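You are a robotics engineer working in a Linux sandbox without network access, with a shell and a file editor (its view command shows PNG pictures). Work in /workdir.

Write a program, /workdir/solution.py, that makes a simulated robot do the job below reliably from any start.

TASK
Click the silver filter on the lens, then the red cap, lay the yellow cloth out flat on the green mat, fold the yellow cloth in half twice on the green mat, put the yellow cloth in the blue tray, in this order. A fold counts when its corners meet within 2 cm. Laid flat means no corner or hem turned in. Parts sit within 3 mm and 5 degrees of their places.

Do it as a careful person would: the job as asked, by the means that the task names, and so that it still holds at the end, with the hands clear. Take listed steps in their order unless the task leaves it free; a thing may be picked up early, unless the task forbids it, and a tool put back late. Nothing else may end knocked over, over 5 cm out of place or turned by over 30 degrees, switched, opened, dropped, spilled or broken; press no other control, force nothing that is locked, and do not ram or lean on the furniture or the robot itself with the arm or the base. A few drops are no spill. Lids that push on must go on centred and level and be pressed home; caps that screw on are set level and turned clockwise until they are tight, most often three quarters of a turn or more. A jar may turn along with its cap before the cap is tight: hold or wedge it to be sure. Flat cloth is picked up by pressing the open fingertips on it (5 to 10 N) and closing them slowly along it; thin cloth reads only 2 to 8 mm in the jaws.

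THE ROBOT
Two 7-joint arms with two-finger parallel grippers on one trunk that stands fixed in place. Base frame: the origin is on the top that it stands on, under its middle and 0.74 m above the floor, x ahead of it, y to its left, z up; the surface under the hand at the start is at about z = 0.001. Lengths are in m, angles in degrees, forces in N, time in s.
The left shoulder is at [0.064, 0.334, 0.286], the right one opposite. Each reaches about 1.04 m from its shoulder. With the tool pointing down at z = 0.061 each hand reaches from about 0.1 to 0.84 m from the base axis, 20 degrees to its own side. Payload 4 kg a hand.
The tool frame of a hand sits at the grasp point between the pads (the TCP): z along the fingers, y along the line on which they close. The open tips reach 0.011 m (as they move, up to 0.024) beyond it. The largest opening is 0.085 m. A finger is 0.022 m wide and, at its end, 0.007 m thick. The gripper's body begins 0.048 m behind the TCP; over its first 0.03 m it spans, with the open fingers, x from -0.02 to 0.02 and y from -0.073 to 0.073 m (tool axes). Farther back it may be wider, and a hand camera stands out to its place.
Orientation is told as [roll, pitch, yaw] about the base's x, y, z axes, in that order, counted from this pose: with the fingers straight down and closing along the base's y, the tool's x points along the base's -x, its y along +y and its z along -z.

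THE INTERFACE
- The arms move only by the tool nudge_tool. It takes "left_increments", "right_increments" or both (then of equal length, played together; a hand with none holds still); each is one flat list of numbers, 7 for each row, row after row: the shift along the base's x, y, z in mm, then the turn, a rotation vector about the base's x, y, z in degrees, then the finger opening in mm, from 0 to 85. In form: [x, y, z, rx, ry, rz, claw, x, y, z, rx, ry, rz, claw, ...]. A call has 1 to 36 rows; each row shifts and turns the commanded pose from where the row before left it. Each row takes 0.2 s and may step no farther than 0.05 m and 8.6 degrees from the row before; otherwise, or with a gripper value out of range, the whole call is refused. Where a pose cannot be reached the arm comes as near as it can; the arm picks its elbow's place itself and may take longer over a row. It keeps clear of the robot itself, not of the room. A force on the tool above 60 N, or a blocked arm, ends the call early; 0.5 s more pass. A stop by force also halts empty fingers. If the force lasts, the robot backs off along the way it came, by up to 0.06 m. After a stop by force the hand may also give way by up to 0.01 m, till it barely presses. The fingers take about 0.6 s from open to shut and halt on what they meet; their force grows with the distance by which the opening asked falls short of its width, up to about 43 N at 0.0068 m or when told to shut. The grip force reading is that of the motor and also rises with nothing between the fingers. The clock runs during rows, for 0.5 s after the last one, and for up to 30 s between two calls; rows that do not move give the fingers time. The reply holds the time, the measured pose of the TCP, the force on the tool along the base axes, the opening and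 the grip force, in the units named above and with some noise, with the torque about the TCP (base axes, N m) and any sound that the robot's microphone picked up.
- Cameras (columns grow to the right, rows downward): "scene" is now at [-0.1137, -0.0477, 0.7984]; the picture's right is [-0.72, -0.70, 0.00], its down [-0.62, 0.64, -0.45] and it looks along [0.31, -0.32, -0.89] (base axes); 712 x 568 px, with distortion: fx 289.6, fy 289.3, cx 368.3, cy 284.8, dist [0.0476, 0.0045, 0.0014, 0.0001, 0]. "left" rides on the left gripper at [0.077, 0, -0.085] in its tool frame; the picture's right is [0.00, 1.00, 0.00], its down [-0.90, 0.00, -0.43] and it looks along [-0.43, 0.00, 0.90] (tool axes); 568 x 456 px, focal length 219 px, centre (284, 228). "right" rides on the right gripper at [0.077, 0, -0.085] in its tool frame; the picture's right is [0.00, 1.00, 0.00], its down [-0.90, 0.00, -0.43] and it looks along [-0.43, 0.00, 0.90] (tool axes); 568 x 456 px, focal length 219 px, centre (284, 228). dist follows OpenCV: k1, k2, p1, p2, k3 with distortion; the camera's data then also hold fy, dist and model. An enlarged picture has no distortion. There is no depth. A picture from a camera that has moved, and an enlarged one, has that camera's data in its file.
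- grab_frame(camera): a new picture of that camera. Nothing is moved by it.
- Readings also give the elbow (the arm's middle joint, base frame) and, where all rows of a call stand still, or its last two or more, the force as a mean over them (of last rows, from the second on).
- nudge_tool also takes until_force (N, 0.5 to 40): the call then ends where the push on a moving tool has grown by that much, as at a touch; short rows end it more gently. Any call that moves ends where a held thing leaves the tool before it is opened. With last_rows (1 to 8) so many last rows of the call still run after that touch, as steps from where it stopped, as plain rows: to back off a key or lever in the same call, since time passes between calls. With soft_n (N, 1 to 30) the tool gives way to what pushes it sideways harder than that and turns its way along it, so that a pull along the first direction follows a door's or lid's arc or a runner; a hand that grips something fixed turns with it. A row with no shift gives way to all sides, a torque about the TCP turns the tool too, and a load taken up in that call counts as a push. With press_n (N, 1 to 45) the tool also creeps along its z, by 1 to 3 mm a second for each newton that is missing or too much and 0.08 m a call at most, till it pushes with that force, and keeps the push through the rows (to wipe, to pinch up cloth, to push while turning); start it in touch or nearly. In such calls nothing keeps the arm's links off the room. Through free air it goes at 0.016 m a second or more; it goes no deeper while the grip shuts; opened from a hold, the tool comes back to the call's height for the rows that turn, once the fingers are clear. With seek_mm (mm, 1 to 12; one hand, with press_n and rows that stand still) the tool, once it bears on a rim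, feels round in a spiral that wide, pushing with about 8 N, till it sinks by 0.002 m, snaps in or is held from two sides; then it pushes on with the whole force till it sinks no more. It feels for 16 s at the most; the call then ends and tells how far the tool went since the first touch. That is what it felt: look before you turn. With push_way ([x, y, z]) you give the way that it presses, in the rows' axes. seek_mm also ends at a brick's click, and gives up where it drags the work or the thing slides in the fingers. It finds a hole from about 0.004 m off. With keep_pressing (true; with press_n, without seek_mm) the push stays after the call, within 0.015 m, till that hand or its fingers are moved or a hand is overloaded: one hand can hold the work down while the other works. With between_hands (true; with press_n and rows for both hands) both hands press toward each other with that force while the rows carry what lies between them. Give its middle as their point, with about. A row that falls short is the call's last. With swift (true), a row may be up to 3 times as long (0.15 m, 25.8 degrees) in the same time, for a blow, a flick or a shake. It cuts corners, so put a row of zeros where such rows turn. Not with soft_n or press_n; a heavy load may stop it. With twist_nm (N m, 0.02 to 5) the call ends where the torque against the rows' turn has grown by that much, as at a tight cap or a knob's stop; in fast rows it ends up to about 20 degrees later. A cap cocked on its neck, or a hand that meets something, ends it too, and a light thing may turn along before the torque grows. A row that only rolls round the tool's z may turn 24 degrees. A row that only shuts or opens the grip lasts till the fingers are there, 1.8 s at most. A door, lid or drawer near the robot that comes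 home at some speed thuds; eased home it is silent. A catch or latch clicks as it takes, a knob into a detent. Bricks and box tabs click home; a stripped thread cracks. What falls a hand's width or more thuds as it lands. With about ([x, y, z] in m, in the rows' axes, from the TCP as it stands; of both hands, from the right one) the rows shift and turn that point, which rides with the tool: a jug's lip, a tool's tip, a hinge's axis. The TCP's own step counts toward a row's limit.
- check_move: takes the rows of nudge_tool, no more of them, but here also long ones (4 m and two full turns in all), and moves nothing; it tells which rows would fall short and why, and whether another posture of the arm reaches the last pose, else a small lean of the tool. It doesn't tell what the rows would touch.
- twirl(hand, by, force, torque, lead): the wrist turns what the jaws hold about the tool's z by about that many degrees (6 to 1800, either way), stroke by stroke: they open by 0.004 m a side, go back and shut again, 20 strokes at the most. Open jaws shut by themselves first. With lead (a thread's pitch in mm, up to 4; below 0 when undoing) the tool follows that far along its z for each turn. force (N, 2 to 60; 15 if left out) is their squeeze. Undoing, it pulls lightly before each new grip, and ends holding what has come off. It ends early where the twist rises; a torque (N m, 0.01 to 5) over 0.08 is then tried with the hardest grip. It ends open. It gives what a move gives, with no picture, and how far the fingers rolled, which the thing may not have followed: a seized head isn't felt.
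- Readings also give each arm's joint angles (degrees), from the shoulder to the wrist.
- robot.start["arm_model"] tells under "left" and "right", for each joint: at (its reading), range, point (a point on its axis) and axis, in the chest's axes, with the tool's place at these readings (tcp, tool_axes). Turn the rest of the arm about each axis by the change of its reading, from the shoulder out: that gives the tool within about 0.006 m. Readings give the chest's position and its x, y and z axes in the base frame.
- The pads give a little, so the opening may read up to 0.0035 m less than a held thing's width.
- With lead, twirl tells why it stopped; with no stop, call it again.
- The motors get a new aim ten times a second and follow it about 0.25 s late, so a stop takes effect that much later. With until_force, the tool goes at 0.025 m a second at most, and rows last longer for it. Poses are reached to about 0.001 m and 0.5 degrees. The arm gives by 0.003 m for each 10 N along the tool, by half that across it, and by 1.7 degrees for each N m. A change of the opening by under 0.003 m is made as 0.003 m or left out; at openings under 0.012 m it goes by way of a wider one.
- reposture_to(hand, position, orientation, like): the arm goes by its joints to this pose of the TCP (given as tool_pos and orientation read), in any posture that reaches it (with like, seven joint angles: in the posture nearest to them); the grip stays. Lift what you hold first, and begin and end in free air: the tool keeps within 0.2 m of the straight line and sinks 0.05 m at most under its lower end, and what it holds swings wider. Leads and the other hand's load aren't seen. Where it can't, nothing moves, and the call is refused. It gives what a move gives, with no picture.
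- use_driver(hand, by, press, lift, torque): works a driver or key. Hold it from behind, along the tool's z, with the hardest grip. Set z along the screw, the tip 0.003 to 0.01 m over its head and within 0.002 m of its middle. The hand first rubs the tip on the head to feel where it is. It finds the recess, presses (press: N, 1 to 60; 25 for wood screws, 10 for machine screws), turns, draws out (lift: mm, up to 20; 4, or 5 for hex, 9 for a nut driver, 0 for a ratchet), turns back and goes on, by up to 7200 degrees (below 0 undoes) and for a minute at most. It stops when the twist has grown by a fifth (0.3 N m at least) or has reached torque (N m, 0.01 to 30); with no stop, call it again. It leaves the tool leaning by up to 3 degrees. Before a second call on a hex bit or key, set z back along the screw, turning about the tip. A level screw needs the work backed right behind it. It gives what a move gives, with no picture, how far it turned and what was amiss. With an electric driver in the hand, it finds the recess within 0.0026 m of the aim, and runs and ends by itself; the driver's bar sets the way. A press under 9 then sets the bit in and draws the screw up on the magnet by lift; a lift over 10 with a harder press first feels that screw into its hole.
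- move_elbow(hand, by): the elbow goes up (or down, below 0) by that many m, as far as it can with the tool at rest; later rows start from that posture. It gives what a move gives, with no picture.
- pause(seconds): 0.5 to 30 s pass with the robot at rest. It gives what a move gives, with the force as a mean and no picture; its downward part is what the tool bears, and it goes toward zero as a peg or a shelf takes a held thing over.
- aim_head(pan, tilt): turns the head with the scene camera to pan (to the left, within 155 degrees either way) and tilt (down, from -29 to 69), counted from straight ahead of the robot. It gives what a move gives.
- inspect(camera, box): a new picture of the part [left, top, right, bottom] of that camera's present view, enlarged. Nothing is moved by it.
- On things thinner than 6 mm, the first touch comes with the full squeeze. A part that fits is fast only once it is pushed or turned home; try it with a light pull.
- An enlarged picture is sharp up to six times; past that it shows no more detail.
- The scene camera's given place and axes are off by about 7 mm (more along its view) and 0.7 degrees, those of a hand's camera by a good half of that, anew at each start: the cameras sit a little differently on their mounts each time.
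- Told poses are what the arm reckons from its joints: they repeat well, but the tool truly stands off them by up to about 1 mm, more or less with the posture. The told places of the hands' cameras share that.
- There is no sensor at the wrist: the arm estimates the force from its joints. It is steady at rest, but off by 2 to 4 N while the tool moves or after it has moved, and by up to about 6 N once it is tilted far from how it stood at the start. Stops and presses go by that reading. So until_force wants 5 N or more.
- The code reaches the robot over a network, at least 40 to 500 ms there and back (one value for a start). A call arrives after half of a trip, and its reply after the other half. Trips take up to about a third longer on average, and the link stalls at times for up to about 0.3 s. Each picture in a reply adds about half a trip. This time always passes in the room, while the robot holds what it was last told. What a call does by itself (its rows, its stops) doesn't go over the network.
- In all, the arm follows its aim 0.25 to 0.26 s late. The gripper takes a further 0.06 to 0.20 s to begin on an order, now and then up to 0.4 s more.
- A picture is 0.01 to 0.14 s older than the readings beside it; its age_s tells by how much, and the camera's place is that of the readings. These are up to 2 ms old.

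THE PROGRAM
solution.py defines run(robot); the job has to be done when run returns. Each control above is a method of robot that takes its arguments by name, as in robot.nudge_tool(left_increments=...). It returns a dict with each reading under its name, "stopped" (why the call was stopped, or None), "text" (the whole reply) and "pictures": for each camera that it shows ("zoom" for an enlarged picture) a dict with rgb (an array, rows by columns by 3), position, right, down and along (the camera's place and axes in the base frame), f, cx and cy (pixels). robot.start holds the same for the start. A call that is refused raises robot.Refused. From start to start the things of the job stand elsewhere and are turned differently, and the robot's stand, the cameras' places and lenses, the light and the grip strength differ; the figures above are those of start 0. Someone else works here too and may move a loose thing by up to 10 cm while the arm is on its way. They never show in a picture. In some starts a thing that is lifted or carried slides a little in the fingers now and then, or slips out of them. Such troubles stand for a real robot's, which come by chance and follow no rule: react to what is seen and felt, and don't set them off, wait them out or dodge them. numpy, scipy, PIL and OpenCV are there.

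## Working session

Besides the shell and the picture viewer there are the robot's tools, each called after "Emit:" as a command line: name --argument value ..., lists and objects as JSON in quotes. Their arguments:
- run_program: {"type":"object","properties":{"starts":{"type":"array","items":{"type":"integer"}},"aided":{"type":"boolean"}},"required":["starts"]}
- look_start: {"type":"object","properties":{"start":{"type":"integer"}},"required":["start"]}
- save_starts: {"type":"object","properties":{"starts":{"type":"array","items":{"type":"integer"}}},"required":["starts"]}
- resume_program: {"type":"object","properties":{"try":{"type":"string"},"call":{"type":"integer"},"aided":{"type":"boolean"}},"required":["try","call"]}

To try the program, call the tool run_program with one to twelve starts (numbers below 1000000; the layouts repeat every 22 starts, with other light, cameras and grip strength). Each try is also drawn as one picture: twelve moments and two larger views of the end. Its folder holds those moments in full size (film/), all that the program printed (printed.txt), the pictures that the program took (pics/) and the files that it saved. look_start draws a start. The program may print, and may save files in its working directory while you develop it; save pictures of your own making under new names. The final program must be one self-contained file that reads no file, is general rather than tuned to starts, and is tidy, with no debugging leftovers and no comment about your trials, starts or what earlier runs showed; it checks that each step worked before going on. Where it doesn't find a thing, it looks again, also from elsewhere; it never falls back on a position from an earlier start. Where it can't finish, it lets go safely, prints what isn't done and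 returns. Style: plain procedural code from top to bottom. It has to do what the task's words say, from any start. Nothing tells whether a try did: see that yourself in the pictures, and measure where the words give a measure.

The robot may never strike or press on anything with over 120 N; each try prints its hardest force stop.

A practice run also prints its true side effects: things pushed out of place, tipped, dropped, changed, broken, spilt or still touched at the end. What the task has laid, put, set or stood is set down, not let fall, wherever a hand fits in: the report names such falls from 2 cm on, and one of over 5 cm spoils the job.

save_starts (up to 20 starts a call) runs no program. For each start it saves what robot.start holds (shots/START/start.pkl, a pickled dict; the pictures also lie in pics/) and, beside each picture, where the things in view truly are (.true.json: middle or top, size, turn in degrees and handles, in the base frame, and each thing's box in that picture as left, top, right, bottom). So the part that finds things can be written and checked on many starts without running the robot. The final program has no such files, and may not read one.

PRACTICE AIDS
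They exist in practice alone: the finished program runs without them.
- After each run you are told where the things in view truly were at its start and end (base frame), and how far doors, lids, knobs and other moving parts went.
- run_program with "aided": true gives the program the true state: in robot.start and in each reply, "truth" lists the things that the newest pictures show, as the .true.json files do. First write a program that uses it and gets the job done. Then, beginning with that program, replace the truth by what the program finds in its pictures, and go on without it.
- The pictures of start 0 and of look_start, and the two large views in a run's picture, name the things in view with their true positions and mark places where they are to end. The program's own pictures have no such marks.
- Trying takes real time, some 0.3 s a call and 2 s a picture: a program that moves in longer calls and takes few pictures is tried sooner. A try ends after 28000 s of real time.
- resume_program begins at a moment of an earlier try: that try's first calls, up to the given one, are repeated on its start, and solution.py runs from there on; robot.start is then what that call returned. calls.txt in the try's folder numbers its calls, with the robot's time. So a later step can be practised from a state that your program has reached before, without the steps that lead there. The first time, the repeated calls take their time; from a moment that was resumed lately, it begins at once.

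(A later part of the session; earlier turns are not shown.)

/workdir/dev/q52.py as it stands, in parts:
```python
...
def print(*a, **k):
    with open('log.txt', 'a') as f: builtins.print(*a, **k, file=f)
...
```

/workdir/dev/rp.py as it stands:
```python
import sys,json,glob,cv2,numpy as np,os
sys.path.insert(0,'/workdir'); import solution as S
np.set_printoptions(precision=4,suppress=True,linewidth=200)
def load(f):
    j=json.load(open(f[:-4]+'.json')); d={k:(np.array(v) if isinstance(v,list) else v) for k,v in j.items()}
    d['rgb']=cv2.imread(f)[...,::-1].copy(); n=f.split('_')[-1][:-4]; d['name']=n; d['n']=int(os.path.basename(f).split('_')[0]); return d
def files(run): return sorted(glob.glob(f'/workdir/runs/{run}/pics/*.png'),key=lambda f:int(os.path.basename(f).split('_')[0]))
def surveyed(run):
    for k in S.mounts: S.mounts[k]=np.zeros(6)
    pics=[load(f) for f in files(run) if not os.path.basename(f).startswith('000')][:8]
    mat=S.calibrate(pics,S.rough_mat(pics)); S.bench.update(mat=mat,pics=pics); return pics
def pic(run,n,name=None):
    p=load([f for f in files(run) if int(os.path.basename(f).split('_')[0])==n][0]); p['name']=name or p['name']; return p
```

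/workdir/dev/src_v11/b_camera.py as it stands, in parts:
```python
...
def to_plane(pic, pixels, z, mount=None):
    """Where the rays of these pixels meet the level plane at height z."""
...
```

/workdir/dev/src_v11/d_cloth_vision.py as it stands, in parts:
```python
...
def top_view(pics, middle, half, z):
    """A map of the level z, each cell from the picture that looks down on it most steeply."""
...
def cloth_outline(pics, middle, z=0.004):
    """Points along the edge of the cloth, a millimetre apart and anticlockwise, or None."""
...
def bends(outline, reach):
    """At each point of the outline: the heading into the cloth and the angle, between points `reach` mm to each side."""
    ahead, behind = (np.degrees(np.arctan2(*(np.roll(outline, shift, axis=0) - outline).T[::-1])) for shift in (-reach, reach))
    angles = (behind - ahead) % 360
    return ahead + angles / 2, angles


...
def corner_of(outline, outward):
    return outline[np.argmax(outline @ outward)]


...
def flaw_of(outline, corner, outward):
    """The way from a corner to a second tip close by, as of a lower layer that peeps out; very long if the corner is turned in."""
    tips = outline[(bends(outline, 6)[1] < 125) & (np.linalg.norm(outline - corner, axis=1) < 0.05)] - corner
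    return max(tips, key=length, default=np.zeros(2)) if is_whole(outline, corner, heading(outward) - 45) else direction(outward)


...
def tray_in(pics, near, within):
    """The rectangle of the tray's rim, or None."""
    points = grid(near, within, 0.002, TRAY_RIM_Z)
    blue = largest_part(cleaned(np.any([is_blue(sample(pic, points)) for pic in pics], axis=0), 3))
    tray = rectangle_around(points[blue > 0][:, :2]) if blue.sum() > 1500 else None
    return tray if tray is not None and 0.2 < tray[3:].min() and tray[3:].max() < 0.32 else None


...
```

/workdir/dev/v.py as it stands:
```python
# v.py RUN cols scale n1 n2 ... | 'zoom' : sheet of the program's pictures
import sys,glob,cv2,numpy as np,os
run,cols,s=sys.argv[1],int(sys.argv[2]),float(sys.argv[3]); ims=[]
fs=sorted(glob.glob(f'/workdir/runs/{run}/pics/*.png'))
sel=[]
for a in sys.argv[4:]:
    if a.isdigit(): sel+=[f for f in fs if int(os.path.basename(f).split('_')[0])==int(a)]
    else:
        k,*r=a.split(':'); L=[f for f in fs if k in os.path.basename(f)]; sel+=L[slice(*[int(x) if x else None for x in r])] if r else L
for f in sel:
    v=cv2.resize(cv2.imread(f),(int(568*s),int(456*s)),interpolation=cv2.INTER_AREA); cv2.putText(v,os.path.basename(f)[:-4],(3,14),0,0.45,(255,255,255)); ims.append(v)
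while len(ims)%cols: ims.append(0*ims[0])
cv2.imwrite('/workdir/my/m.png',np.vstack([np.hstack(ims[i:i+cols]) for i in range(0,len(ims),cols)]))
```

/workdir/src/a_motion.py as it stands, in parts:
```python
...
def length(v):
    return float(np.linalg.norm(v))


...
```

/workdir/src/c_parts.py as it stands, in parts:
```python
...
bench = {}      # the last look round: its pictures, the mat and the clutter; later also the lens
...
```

View /workdir/my/m.png

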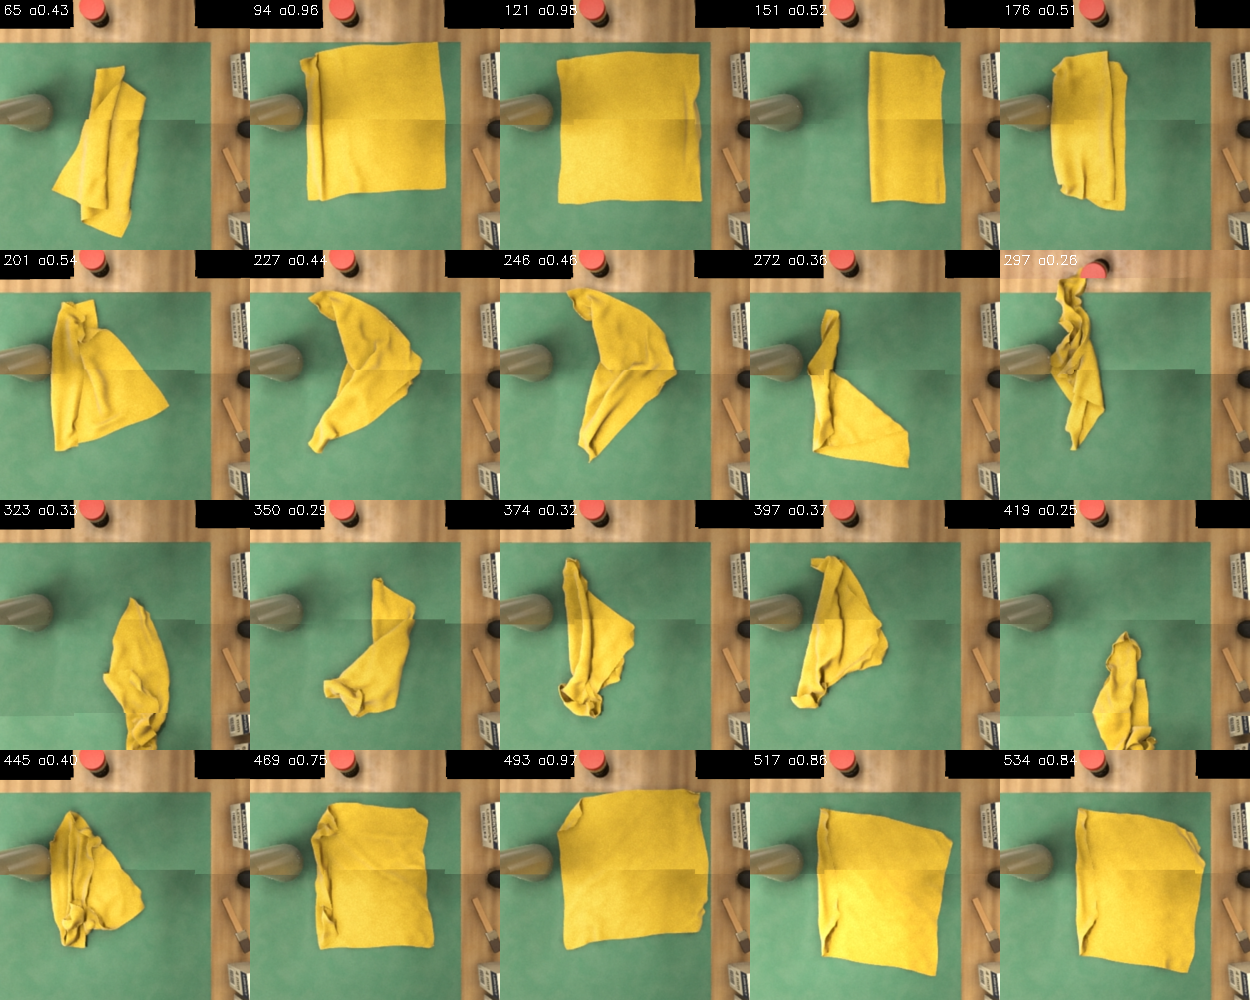

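```bash
cd /workdir; cat > dev/r3.py <<'E'
from rp import *
rows=[]
for run in sys.argv[1:]:
    pics=surveyed(run); S.bench['tray']=T=S.tray_in(pics,S.bench['mat'][:2],0.75)
    if T is None: S.bench['tray']=T=np.array([.306,.344,0,.245,.245])
    F=files(run); names=[f.split('_')[-1][:-4] for f in F]; ims=[]; seen=[]
    lane=S.bench['mat'][1]+0.07*np.sign(-S.bench['mat'][1]-0.2)
    for i in range(10,len(F)-2):
        if names[i]=='scene' and names[i+1] in S.HANDS and names[i+2] in S.HANDS: seen.append(i)
    def tv(P,mid,half,z=0.006):
        pts,v=S.top_view(P,mid,half,z); v=cv2.resize(np.ascontiguousarray(v[::-1,:,::-1].astype(np.uint8)),(256,256),interpolation=cv2.INTER_AREA)
        cv2.putText(v,'%s %d'%(run[-3:],P[0]['n']),(3,14),0,0.45,(255,255,255)); return v
    for i,half in zip(seen[-2:],(0.2,0.128)):
        P=[load(F[i+1]),load(F[i+2])]; O=S.cloth_outline(P,(0.3,lane)); ims.append(tv(P,O.mean(axis=0),half))
    Z=[f for f in F[seen[-2]:seen[-1]] if 'zoom' in f]
    print(run,len(seen),'rounds; zooms',len(Z))
    for f in Z[-2:]: ims.append(cv2.resize(cv2.imread(f)[:,56:512],(256,256),interpolation=cv2.INTER_AREA))
    ims.append(tv([load(F[-1])],T[:2],0.14,0.008)); rows.append(np.hstack(ims))
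cv2.imwrite('/workdir/my/m.png',np.vstack(rows))
E
cd dev; python3 r3.py 146_start182 146_start191 146_start193 146_start195 146_start197
```

```text
146_start182 5 rounds; zooms 2
146_start191 5 rounds; zooms 2
146_start193 6 rounds; zooms 2
146_start195 5 rounds; zooms 2
146_start197 8 rounds; zooms 2
```

View /workdir/my/m.png

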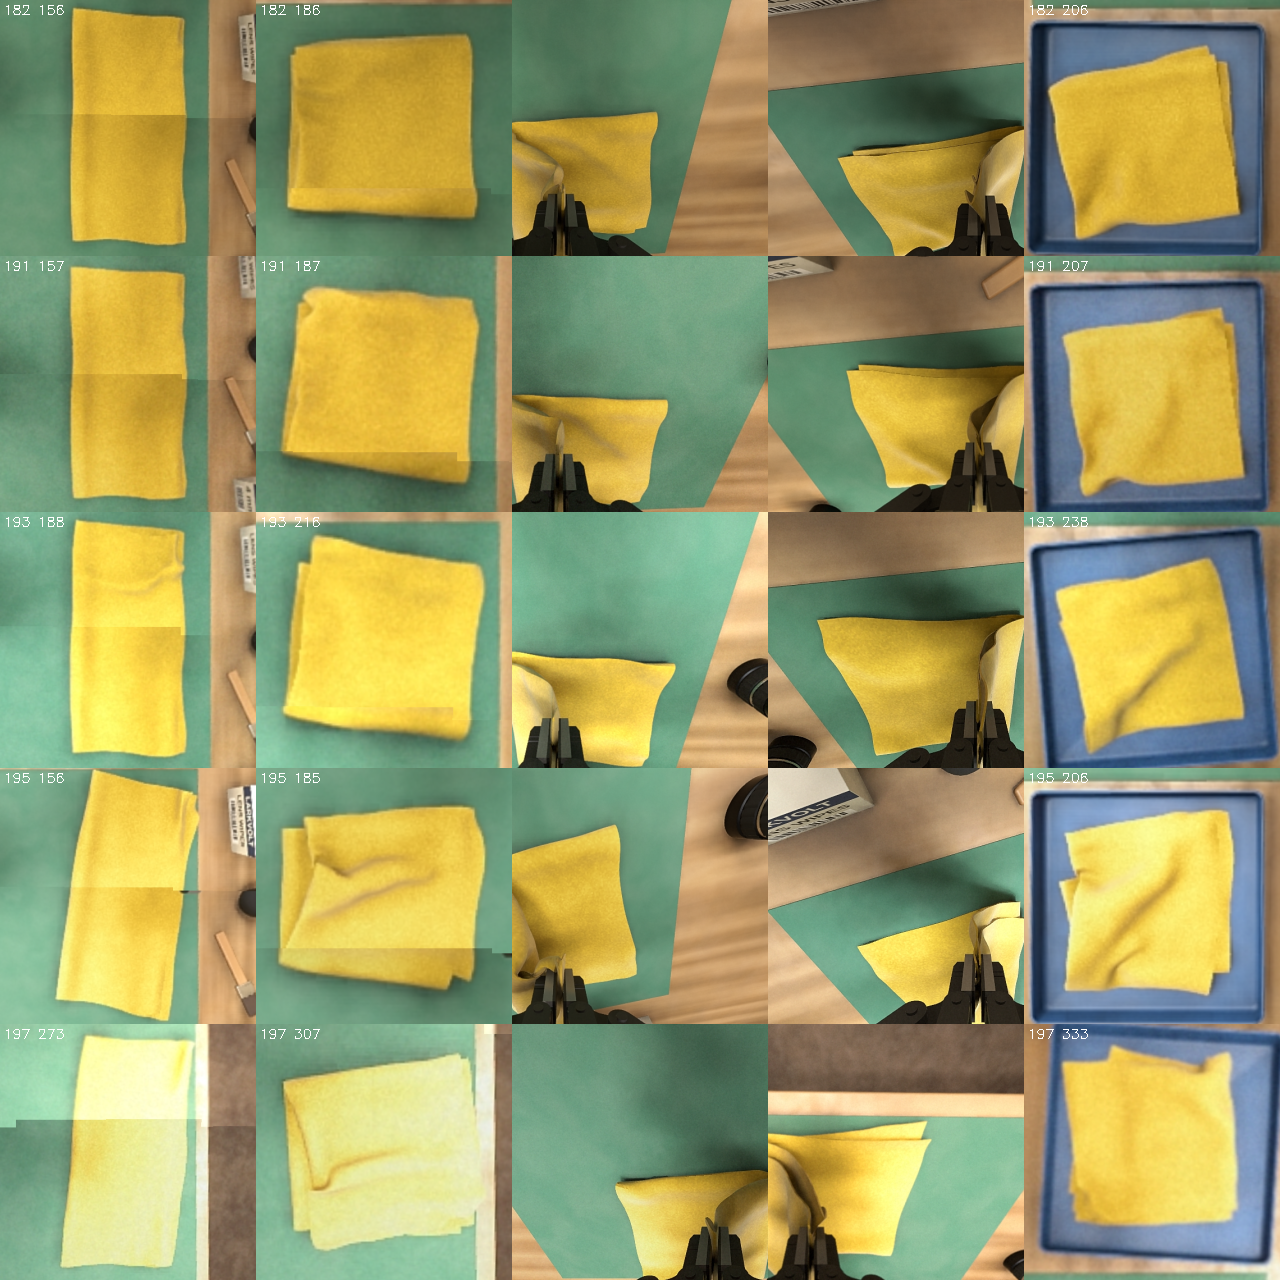

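```bash
cd /workdir; for r in runs/145_start*; do echo "$r $(grep -h '^var' $r/log.txt)"; grep -h "  S " $r/log.txt | sed 's/.*  S /  /' | grep -v "hem\|landed" | tr '\n' '|' | cut -c1-330; echo; done; python3 dev/lg.py 145 | sed 's/{S [^}]*}//g; s/{ *fold[^}]*}//g' | sed 's/.*\(:0.2[0-9]<[0-9/]*>\).*\(end.*\)/\1 \2/'
```

```text
runs/145_start154 var 0
  strip f 2,-8,8 h 2,0,5|  grip T 6,25,12 B 3,22,5 f 2,-8,8|  seen Tf -11,1,5 Bf 0,0,3|  released Tf -6,1,3 Bf 6,0,3 Bh -16,4,7 Th -11,6,8|  patted Tf -5,1,4 Bf 7,0,3 Bh -7,-6,7 Th -1,3,6|

runs/145_start155 var 1
  strip f 3,-6,6 h -1,-6,9|  grip T 4,19,36 B 2,18,14 f 3,-6,6|  seen Tf -12,-3,7 Bf 0,-1,7|  released Tf -6,-3,4 Bf 6,-1,5 Bh -1,-6,7 Th 3,-5,30|  patted Tf -6,-3,3 Bf 7,0,5 Bh -9,-4,6 Th 3,-3,20|

runs/145_start156 var 1
  strip f 1,-7,7 h 2,0,5|  grip T 5,26,16 B 2,23,5 f 2,-7,7|  seen Tf -15,3,3 Bf 0,0,3|  released Tf -13,22,3 Bf 2,18,3 Bh 10,-2,3 Th 12,2,22|  patted Tf -13,22,3 Bf 2,18,3 Bh 9,-4,3 Th 18,0,6|

runs/145_start157 var 0
  strip f 1,-14,5 h 0,-7,5|  grip T 3,22,18 B 1,23,7 f 1,-15,5|  seen Tf -17,-3,4 Bf 0,0,3|  released Tf -9,-5,3 Bf 8,-4,3 Bh -17,4,6 Th -15,5,12|  patted Tf -9,-5,3 Bf 8,-4,3 Bh -7,5,4 Th -5,3,5|

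runs/145_start159 var 0
  strip f 0,-11,5 h 0,-10,5|  grip T 2,17,15 B 1,23,7 f 1,-11,5|  seen Tf -20,-3,4 Bf 0,-2,3|  released Tf -15,-3,3 Bf 6,-2,3 Bh -17,3,6 Th -14,-5,9|  patted Tf -15,-3,3 Bf 7,-2,3 Bh -11,4,4 Th -1,-8,5|

runs/145_start160 var 0
  strip f -6,-15,4 h 2,-5,6|  grip T 1,18,16 B 1,23,6 f -6,-15,4|  seen Tf -10,2,5 Bf 0,1,5|  released Tf -4,2,3 Bf 6,0,5 Bh -16,4,6 Th -11,1,7|  patted Tf -3,2,3 Bf 9,-1,4 Bh -4,3,6 Th 3,0,6|

runs/145_start161 var 0
  strip f 0,-12,9 h -1,-5,5|  grip T 4,20,17 B 2,21,14 f 1,-13,8|  seen Tf -11,-6,4 Bf 0,1,8|  released Tf -5,-6,5 Bf 5,1,10 Bh -6,0,12 Th -2,2,23|  patted Tf -5,-5,3 Bf 6,2,5 Bh -6,-12,6 Th 0,4,5|

runs/145_start162 var 0
  strip f 1,-10,5 h 0,-4,14|  grip T 1,13,28 B 13,10,3 f 1,-10,5|  seen Tf -12,-1,4 Bf 0,0,4|  released Tf -7,-1,3 Bf 5,0,4 Bh -19,-12,6 Th -4,-3,23|  patted Tf -7,-1,3 Bf 6,0,4 Bh -15,-12,6 Th 2,-3,14|

runs/145_start163 var 1
  strip f 0,-12,6 h -1,-6,5|  grip T 3,20,16 B 2,19,6 f 0,-13,6|  seen Tf -9,-6,4 Bf 0,2,6|  released Tf -2,-6,4 Bf 6,1,5 Bh 13,2,3 Th 12,2,19|  patted Tf -3,-6,3 Bf 6,1,5 Bh 12,3,3 Th 23,2,13|

runs/145_start164 var 1
  strip f 0,-8,6 h 0,-6,5|  grip T 3,20,17 B 1,23,4 f 0,-9,6|  seen Tf -11,2,6 Bf 1,1,4|  released Tf -7,3,4 Bf 8,1,3 Bh 1,3,5 Th 7,4,9|  patted Tf -7,3,4 Bf 8,1,3 Bh 1,3,5 Th 11,6,8|

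runs/145_start165 var 1
  strip f 0,-10,9 h 0,-5,5|  grip T 3,20,16 B 1,22,4 f 0,-9,9|  seen Tf -13,4,4 Bf 0,2,3|  released Tf -7,4,4 Bf 6,3,3 Bh 1,3,6 Th 6,3,9|  patted Tf -7,4,3 Bf 6,3,3 Bh -6,2,6 Th 16,0,3|

runs/145_start166 var 0
  strip f 9,1,6 h 6,-7,8|  grip T 10,27,21 B 9,22,9 f 9,1,5|  seen Tf -8,3,4 Bf 0,1,3|  released Tf -1,1,4 Bf 9,-1,3 Bh 0,4,15 Th 3,14,19|  patted Tf -1,1,4 Bf 11,0,3 Bh 8,1,6 Th 7,13,3|

:0.26<17/17> end<17/17>
:0.23<17/19> end<42/50>
:0.26<38/39> end<43/43>
:0.26<18/18> end<21/21>
:0.26<22/22> end<26/26>
:0.26<15/15> end<23/23>
:0.26<20/20> end<19/19>
:0.26<25/25> end<26/26>
:0.26<28/29> end<31/31>
:0.27<18/19> end<19/19>
:0.25<25/25> end<19/22>
:0.27<15/15> end<15/15>
```

```bash
cd /workdir; for s in 195 189 197; do ls runs/146_start$s/pics | grep png | sed 's/.png//; s/_right/r/; s/_left/l/; s/_scene/s/; s/_zoom/Z/' | tr '\n' ' ' | cut -c1-520; echo; done; cd dev; python3 r2.py 146_start197 a | cut -c1-60;  python3 r2.py 146_start195 b | cut -c1-60; python3 r2.py 146_start193 c| cut -c1-60; cd ..; python3 -c "
import cv2,numpy as np
cv2.imwrite('my/m.png',np.vstack([cv2.imread('my/%s.png'%n) for n in 'abc']))"
```

```text
000l 000r 000s 004r 006r 009r 011r 014s 016l 019l 021l 027Z 033Z 034Z 041Z 048Z 055Z 056Z 062Z 063s 070r 072r 077s 092s 099r 101r 106s 120s 126r 129r 133s 143Z 144Z 152s 156r 158r 163s 172Z 173Z 180s 185r 187r 189r 192s 206r 

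000l 000r 000s 004r 006r 009r 011r 014s 016l 019l 021l 027Z 033Z 034Z 041Z 046Z 052Z 053Z 059Z 060s 065r 067r 072s 087s 094r 096r 101s 115s 121r 124r 128s 138Z 139Z 147s 151r 153r 158s 170s 176r 178r 183s 195s 201r 204r 208s 221s 227r 229r 234s 242s 246r 248r 253s 266s 272r 274r 279s 291s 297r 299r 303l 308s 319s 323r 325r 327r 332s 346s 350r 352r 356s 368s 374r 376r 380s 391s 397r 399r 402s 415s 419r 421r 423r 427s 439s 445r 447r 451s 463s 469r 471r 475s 487s 493r 495r 499s 511s 517r 519r 523s 530s 534r 536r 540s 

000l 000r 000s 004r 006r 009r 011r 014s 016l 019l 021l 027Z 037r 039r 042r 044r 047s 049l 052l 054l 060Z 066Z 067Z 073Z 078Z 084Z 089Z 090Z 096Z 097s 101l 106r 111s 125s 132l 136r 141s 157s 163l 168r 172s 185s 191l 196r 200s 216s 222l 226r 231s 241Z 242Z 248Z 249Z 254Z 255Z 261Z 262Z 269s 273l 277r 282s 291Z 292Z 303s 307l 311r 315l 319s 333l 

49 a0.428 [137. 311. 198. 346.] False False False
101 a0.437 [138. 311. 200. 346.] False False False
132 a0.888 [265. 351. 334. 327.] False False False
163 a0.955 [326. 338. 345. 345.] False False False
191 a0.912 [315. 349. 315. 359.] False False False
222 a1.000 [345. 352. 336. 349.] True False False
273 a0.516 [172. 354. 171. 363.] False True False
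307 a0.261 [159. 166. 185. 172.] False False True
70 a0.432 [201. 341. 138. 312.] False False False
99 a0.976 [346. 355. 291. 353.] False False False
126 a0.990 [347. 353. 343. 350.] True False False
156 a0.519 [178. 356. 166. 365.] False True False
185 a0.272 [192. 171. 192. 135.] False False True
68 a0.391 [195. 301. 137. 315.] False False False
97 a0.432 [343. 136. 314. 202.] False False False
134 a0.908 [309. 356. 286. 338.] False False False
159 a0.982 [338. 355. 349. 339.] True False False
188 a0.515 [174. 345. 168. 362.] False True False
216 a0.273 [181. 172. 169. 180.] False False True
```

View /workdir/my/m.png

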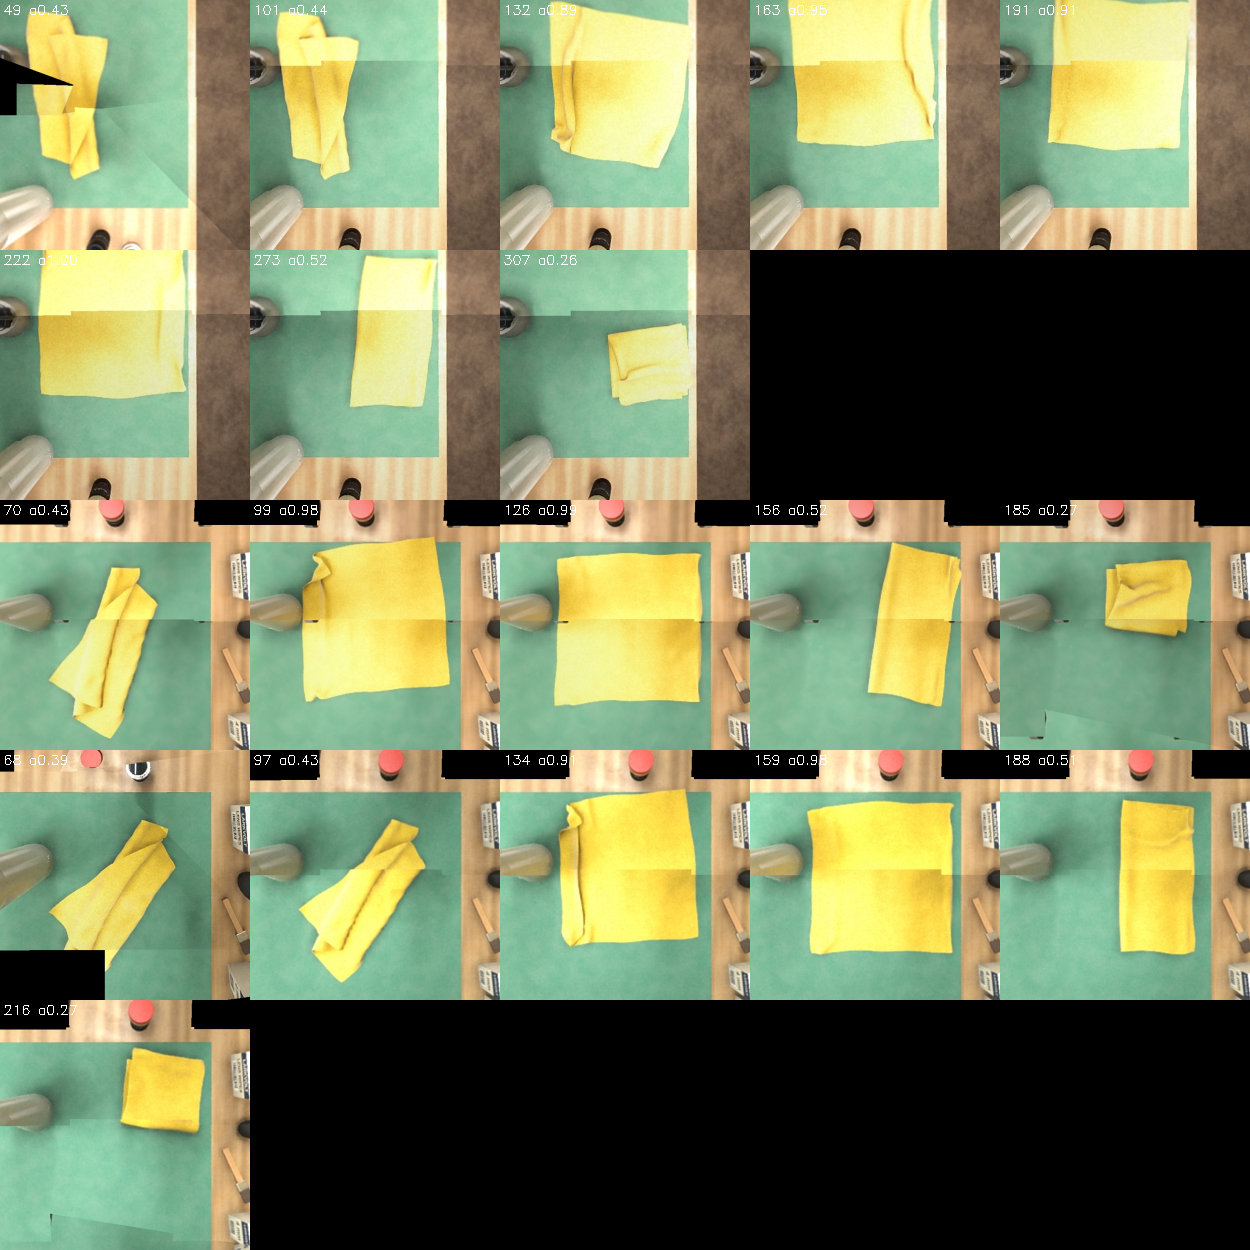

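```bash
cd /workdir; python3 dev/v.py 146_start189 3 0.75 138 139 151; cp my/m.png my/a.png; python3 dev/v.py 146_start195 3 0.75 143 144 156; cp my/m.png my/b.png;  python3 dev/v.py 146_start197 3 0.75 291 292 307; python3 -c "
import cv2,numpy as np
cv2.imwrite('my/m.png',np.vstack([cv2.imread('my/%s.png'%n) for n in 'abm']))"
```

```text
(no output)
```

View /workdir/my/m.png

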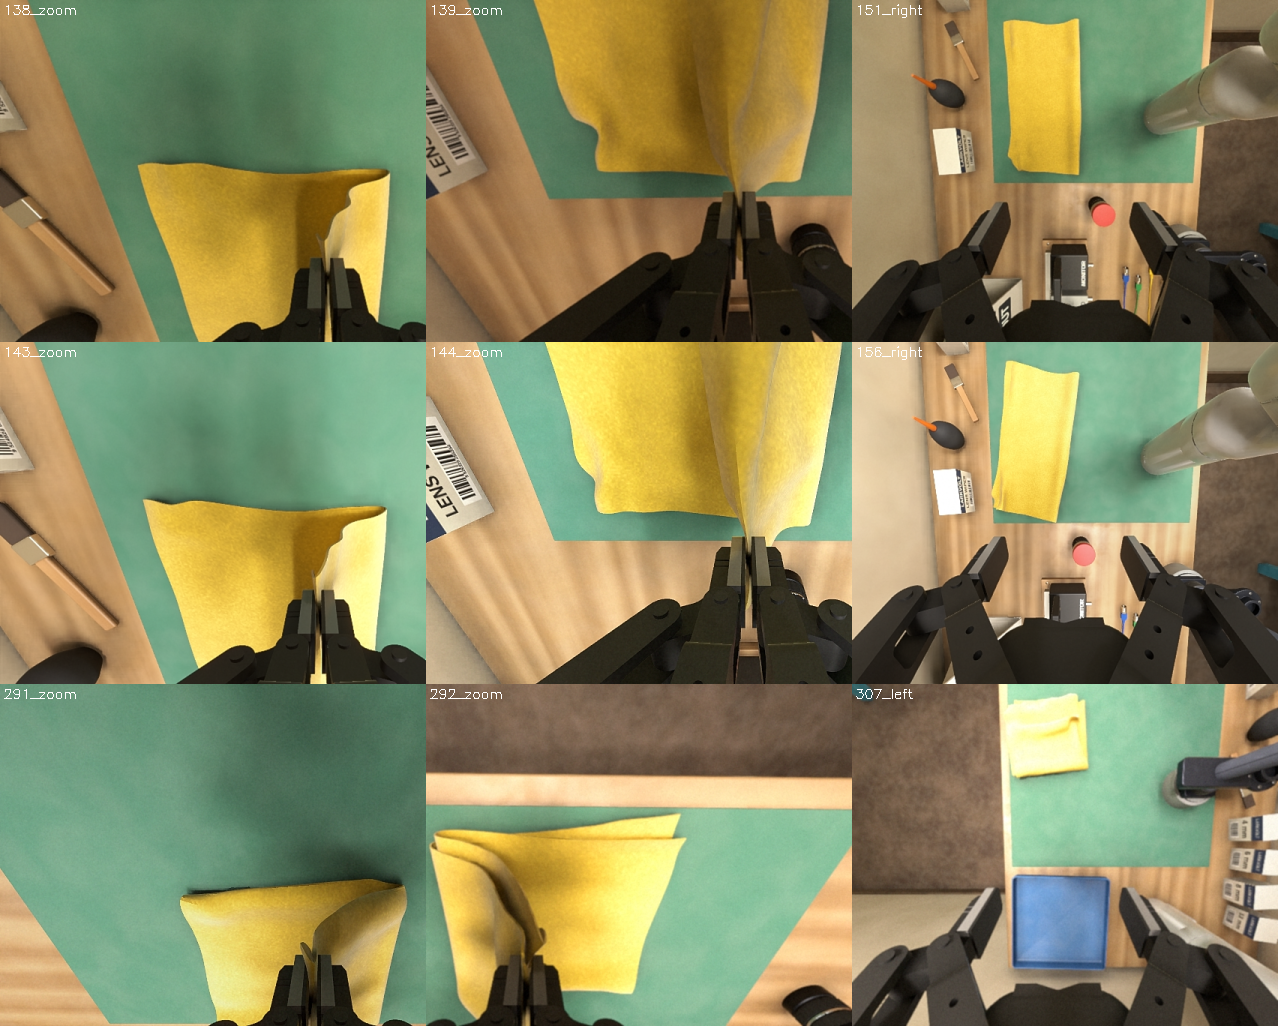

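```bash
cd /workdir/dev; cat > r4.py <<'E'
from rp import *
for s in sys.argv[2:]:
    run=sys.argv[1]+'_start'+s
    pics=surveyed(run); T=S.tray_in(pics,S.bench['mat'][:2],0.75); S.bench['tray']=np.array([.306,.344,0,.245,.245]) if T is None else T
    F=files(run); names=[f.split('_')[-1][:-4] for f in F]
    first=[i for i in range(10,len(F)-2) if names[i]=='scene' and names[i+1] in S.HANDS and names[i+2] in S.HANDS]
    out=[]
    for i in range(first[0],len(F)-1):
        if names[i]=='zoom' and names[i+1]=='zoom' and load(F[i])['f']<400 and names[i-1]!='zoom' or (names[i]=='zoom' and names[i+1]=='zoom' and load(F[i])['f']<400 and (i-max(j for j in range(i) if names[j]!='zoom'))%2==1):
            a,b=load(F[i]),load(F[i+1]); a['name'],b['name']='right','left'
            P=[S.to_plane(p,np.array([284,228.]),0.0) for p in (a,b)]
            d=b['position']-a['position']; wide=abs(d[1])>0.1 and abs(d[1])>abs(d[0])*1.5
            res=[]
            for p in (a,b):
                O=S.cloth_outline([p],p['position'][:2])
                res.append(O)
            if wide:
                O=res; c=[S.corner_of(O[0],np.array([1,-1.])),S.corner_of(O[1],np.array([1,1.]))]
                fl=[S.flaw_of(o,k,w) for o,k,w in zip(O,c,([1,-1.],[1,1.]))]
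                ang=[S.bends(o,25)[1][np.argmin(np.linalg.norm(o-k,axis=1))] for o,k in zip(O,c)]
                fx=[o[(np.linalg.norm(o-k,axis=1)<0.09)][:,0].max()-k[0] for o,k in zip(O,c)]
                out.append('F1 skew %d len %d flaws %d %d ang %d %d short %d %d'%(1000*(c[1]-c[0])[0],1000*S.length(c[1]-c[0]),*[min(99,1000*S.length(f)) for f in fl],*ang,1000*fx[0],1000*fx[1]))
            else:
                sg=np.sign(S.bench['mat'][1]-S.bench['tray'][1]); w=np.array([1.,sg]); O=res[1]; near=O[np.linalg.norm(O-O[np.argmax(O@w)],axis=1)<0.09]; k=S.corner_of(near,w)
                out.append('F2 flaw %s'%(np.clip(1000*S.flaw_of(O,k,w),-99,99).round()))
    print(s,' | '.join(out),flush=True)
E
(python3 r4.py 146 178 180 182 184 187 & python3 r4.py 146 189 191 193 195 197; wait)
```

```text
189 F1 skew -18 len 355 flaws 2 1 ang 94 84 short 1 12
178 F1 skew -8 len 339 flaws 0 0 ang 104 117 short 1 3 | F2 flaw [ 1. -3.]
191 F1 skew -59 len 601 flaws 1 2 ang 106 76 short 3 0 | F2 flaw [-2.  2.]
180 F1 skew -3 len 342 flaws 1 0 ang 99 109 short 0 2 | F2 flaw [ 0. -2.]
193 F1 skew 0 len 341 flaws 1 0 ang 99 102 short 3 1 | F2 flaw [ 1. -2.]
182 F1 skew -1 len 343 flaws 1 2 ang 101 89 short 2 1 | F2 flaw [-48.   2.]
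184 F1 skew -5 len 342 flaws 0 0 ang 99 106 short 2 0 | F2 flaw [ 1. -2.]
195 F1 skew -9 len 358 flaws 2 2 ang 87 80 short 3 5 | F2 flaw [-24.   0.]
187 F1 skew -189 len 626 flaws 2 40 ang 102 100 short 1 13 | F2 flaw [ 1. -2.]
197 F1 skew 32 len 345 flaws 35 0 ang 102 100 short 13 0 | F1 skew 200 len 582 flaws 1 0 ang 105 99 short 21 0 | F1 skew 197 len 581 flaws 1 0 ang 99 98 short 18 0 | F1 skew 31 len 345 flaws 39 1 ang 103 96 short 13 0 | F2 flaw [-19. -10.]
```

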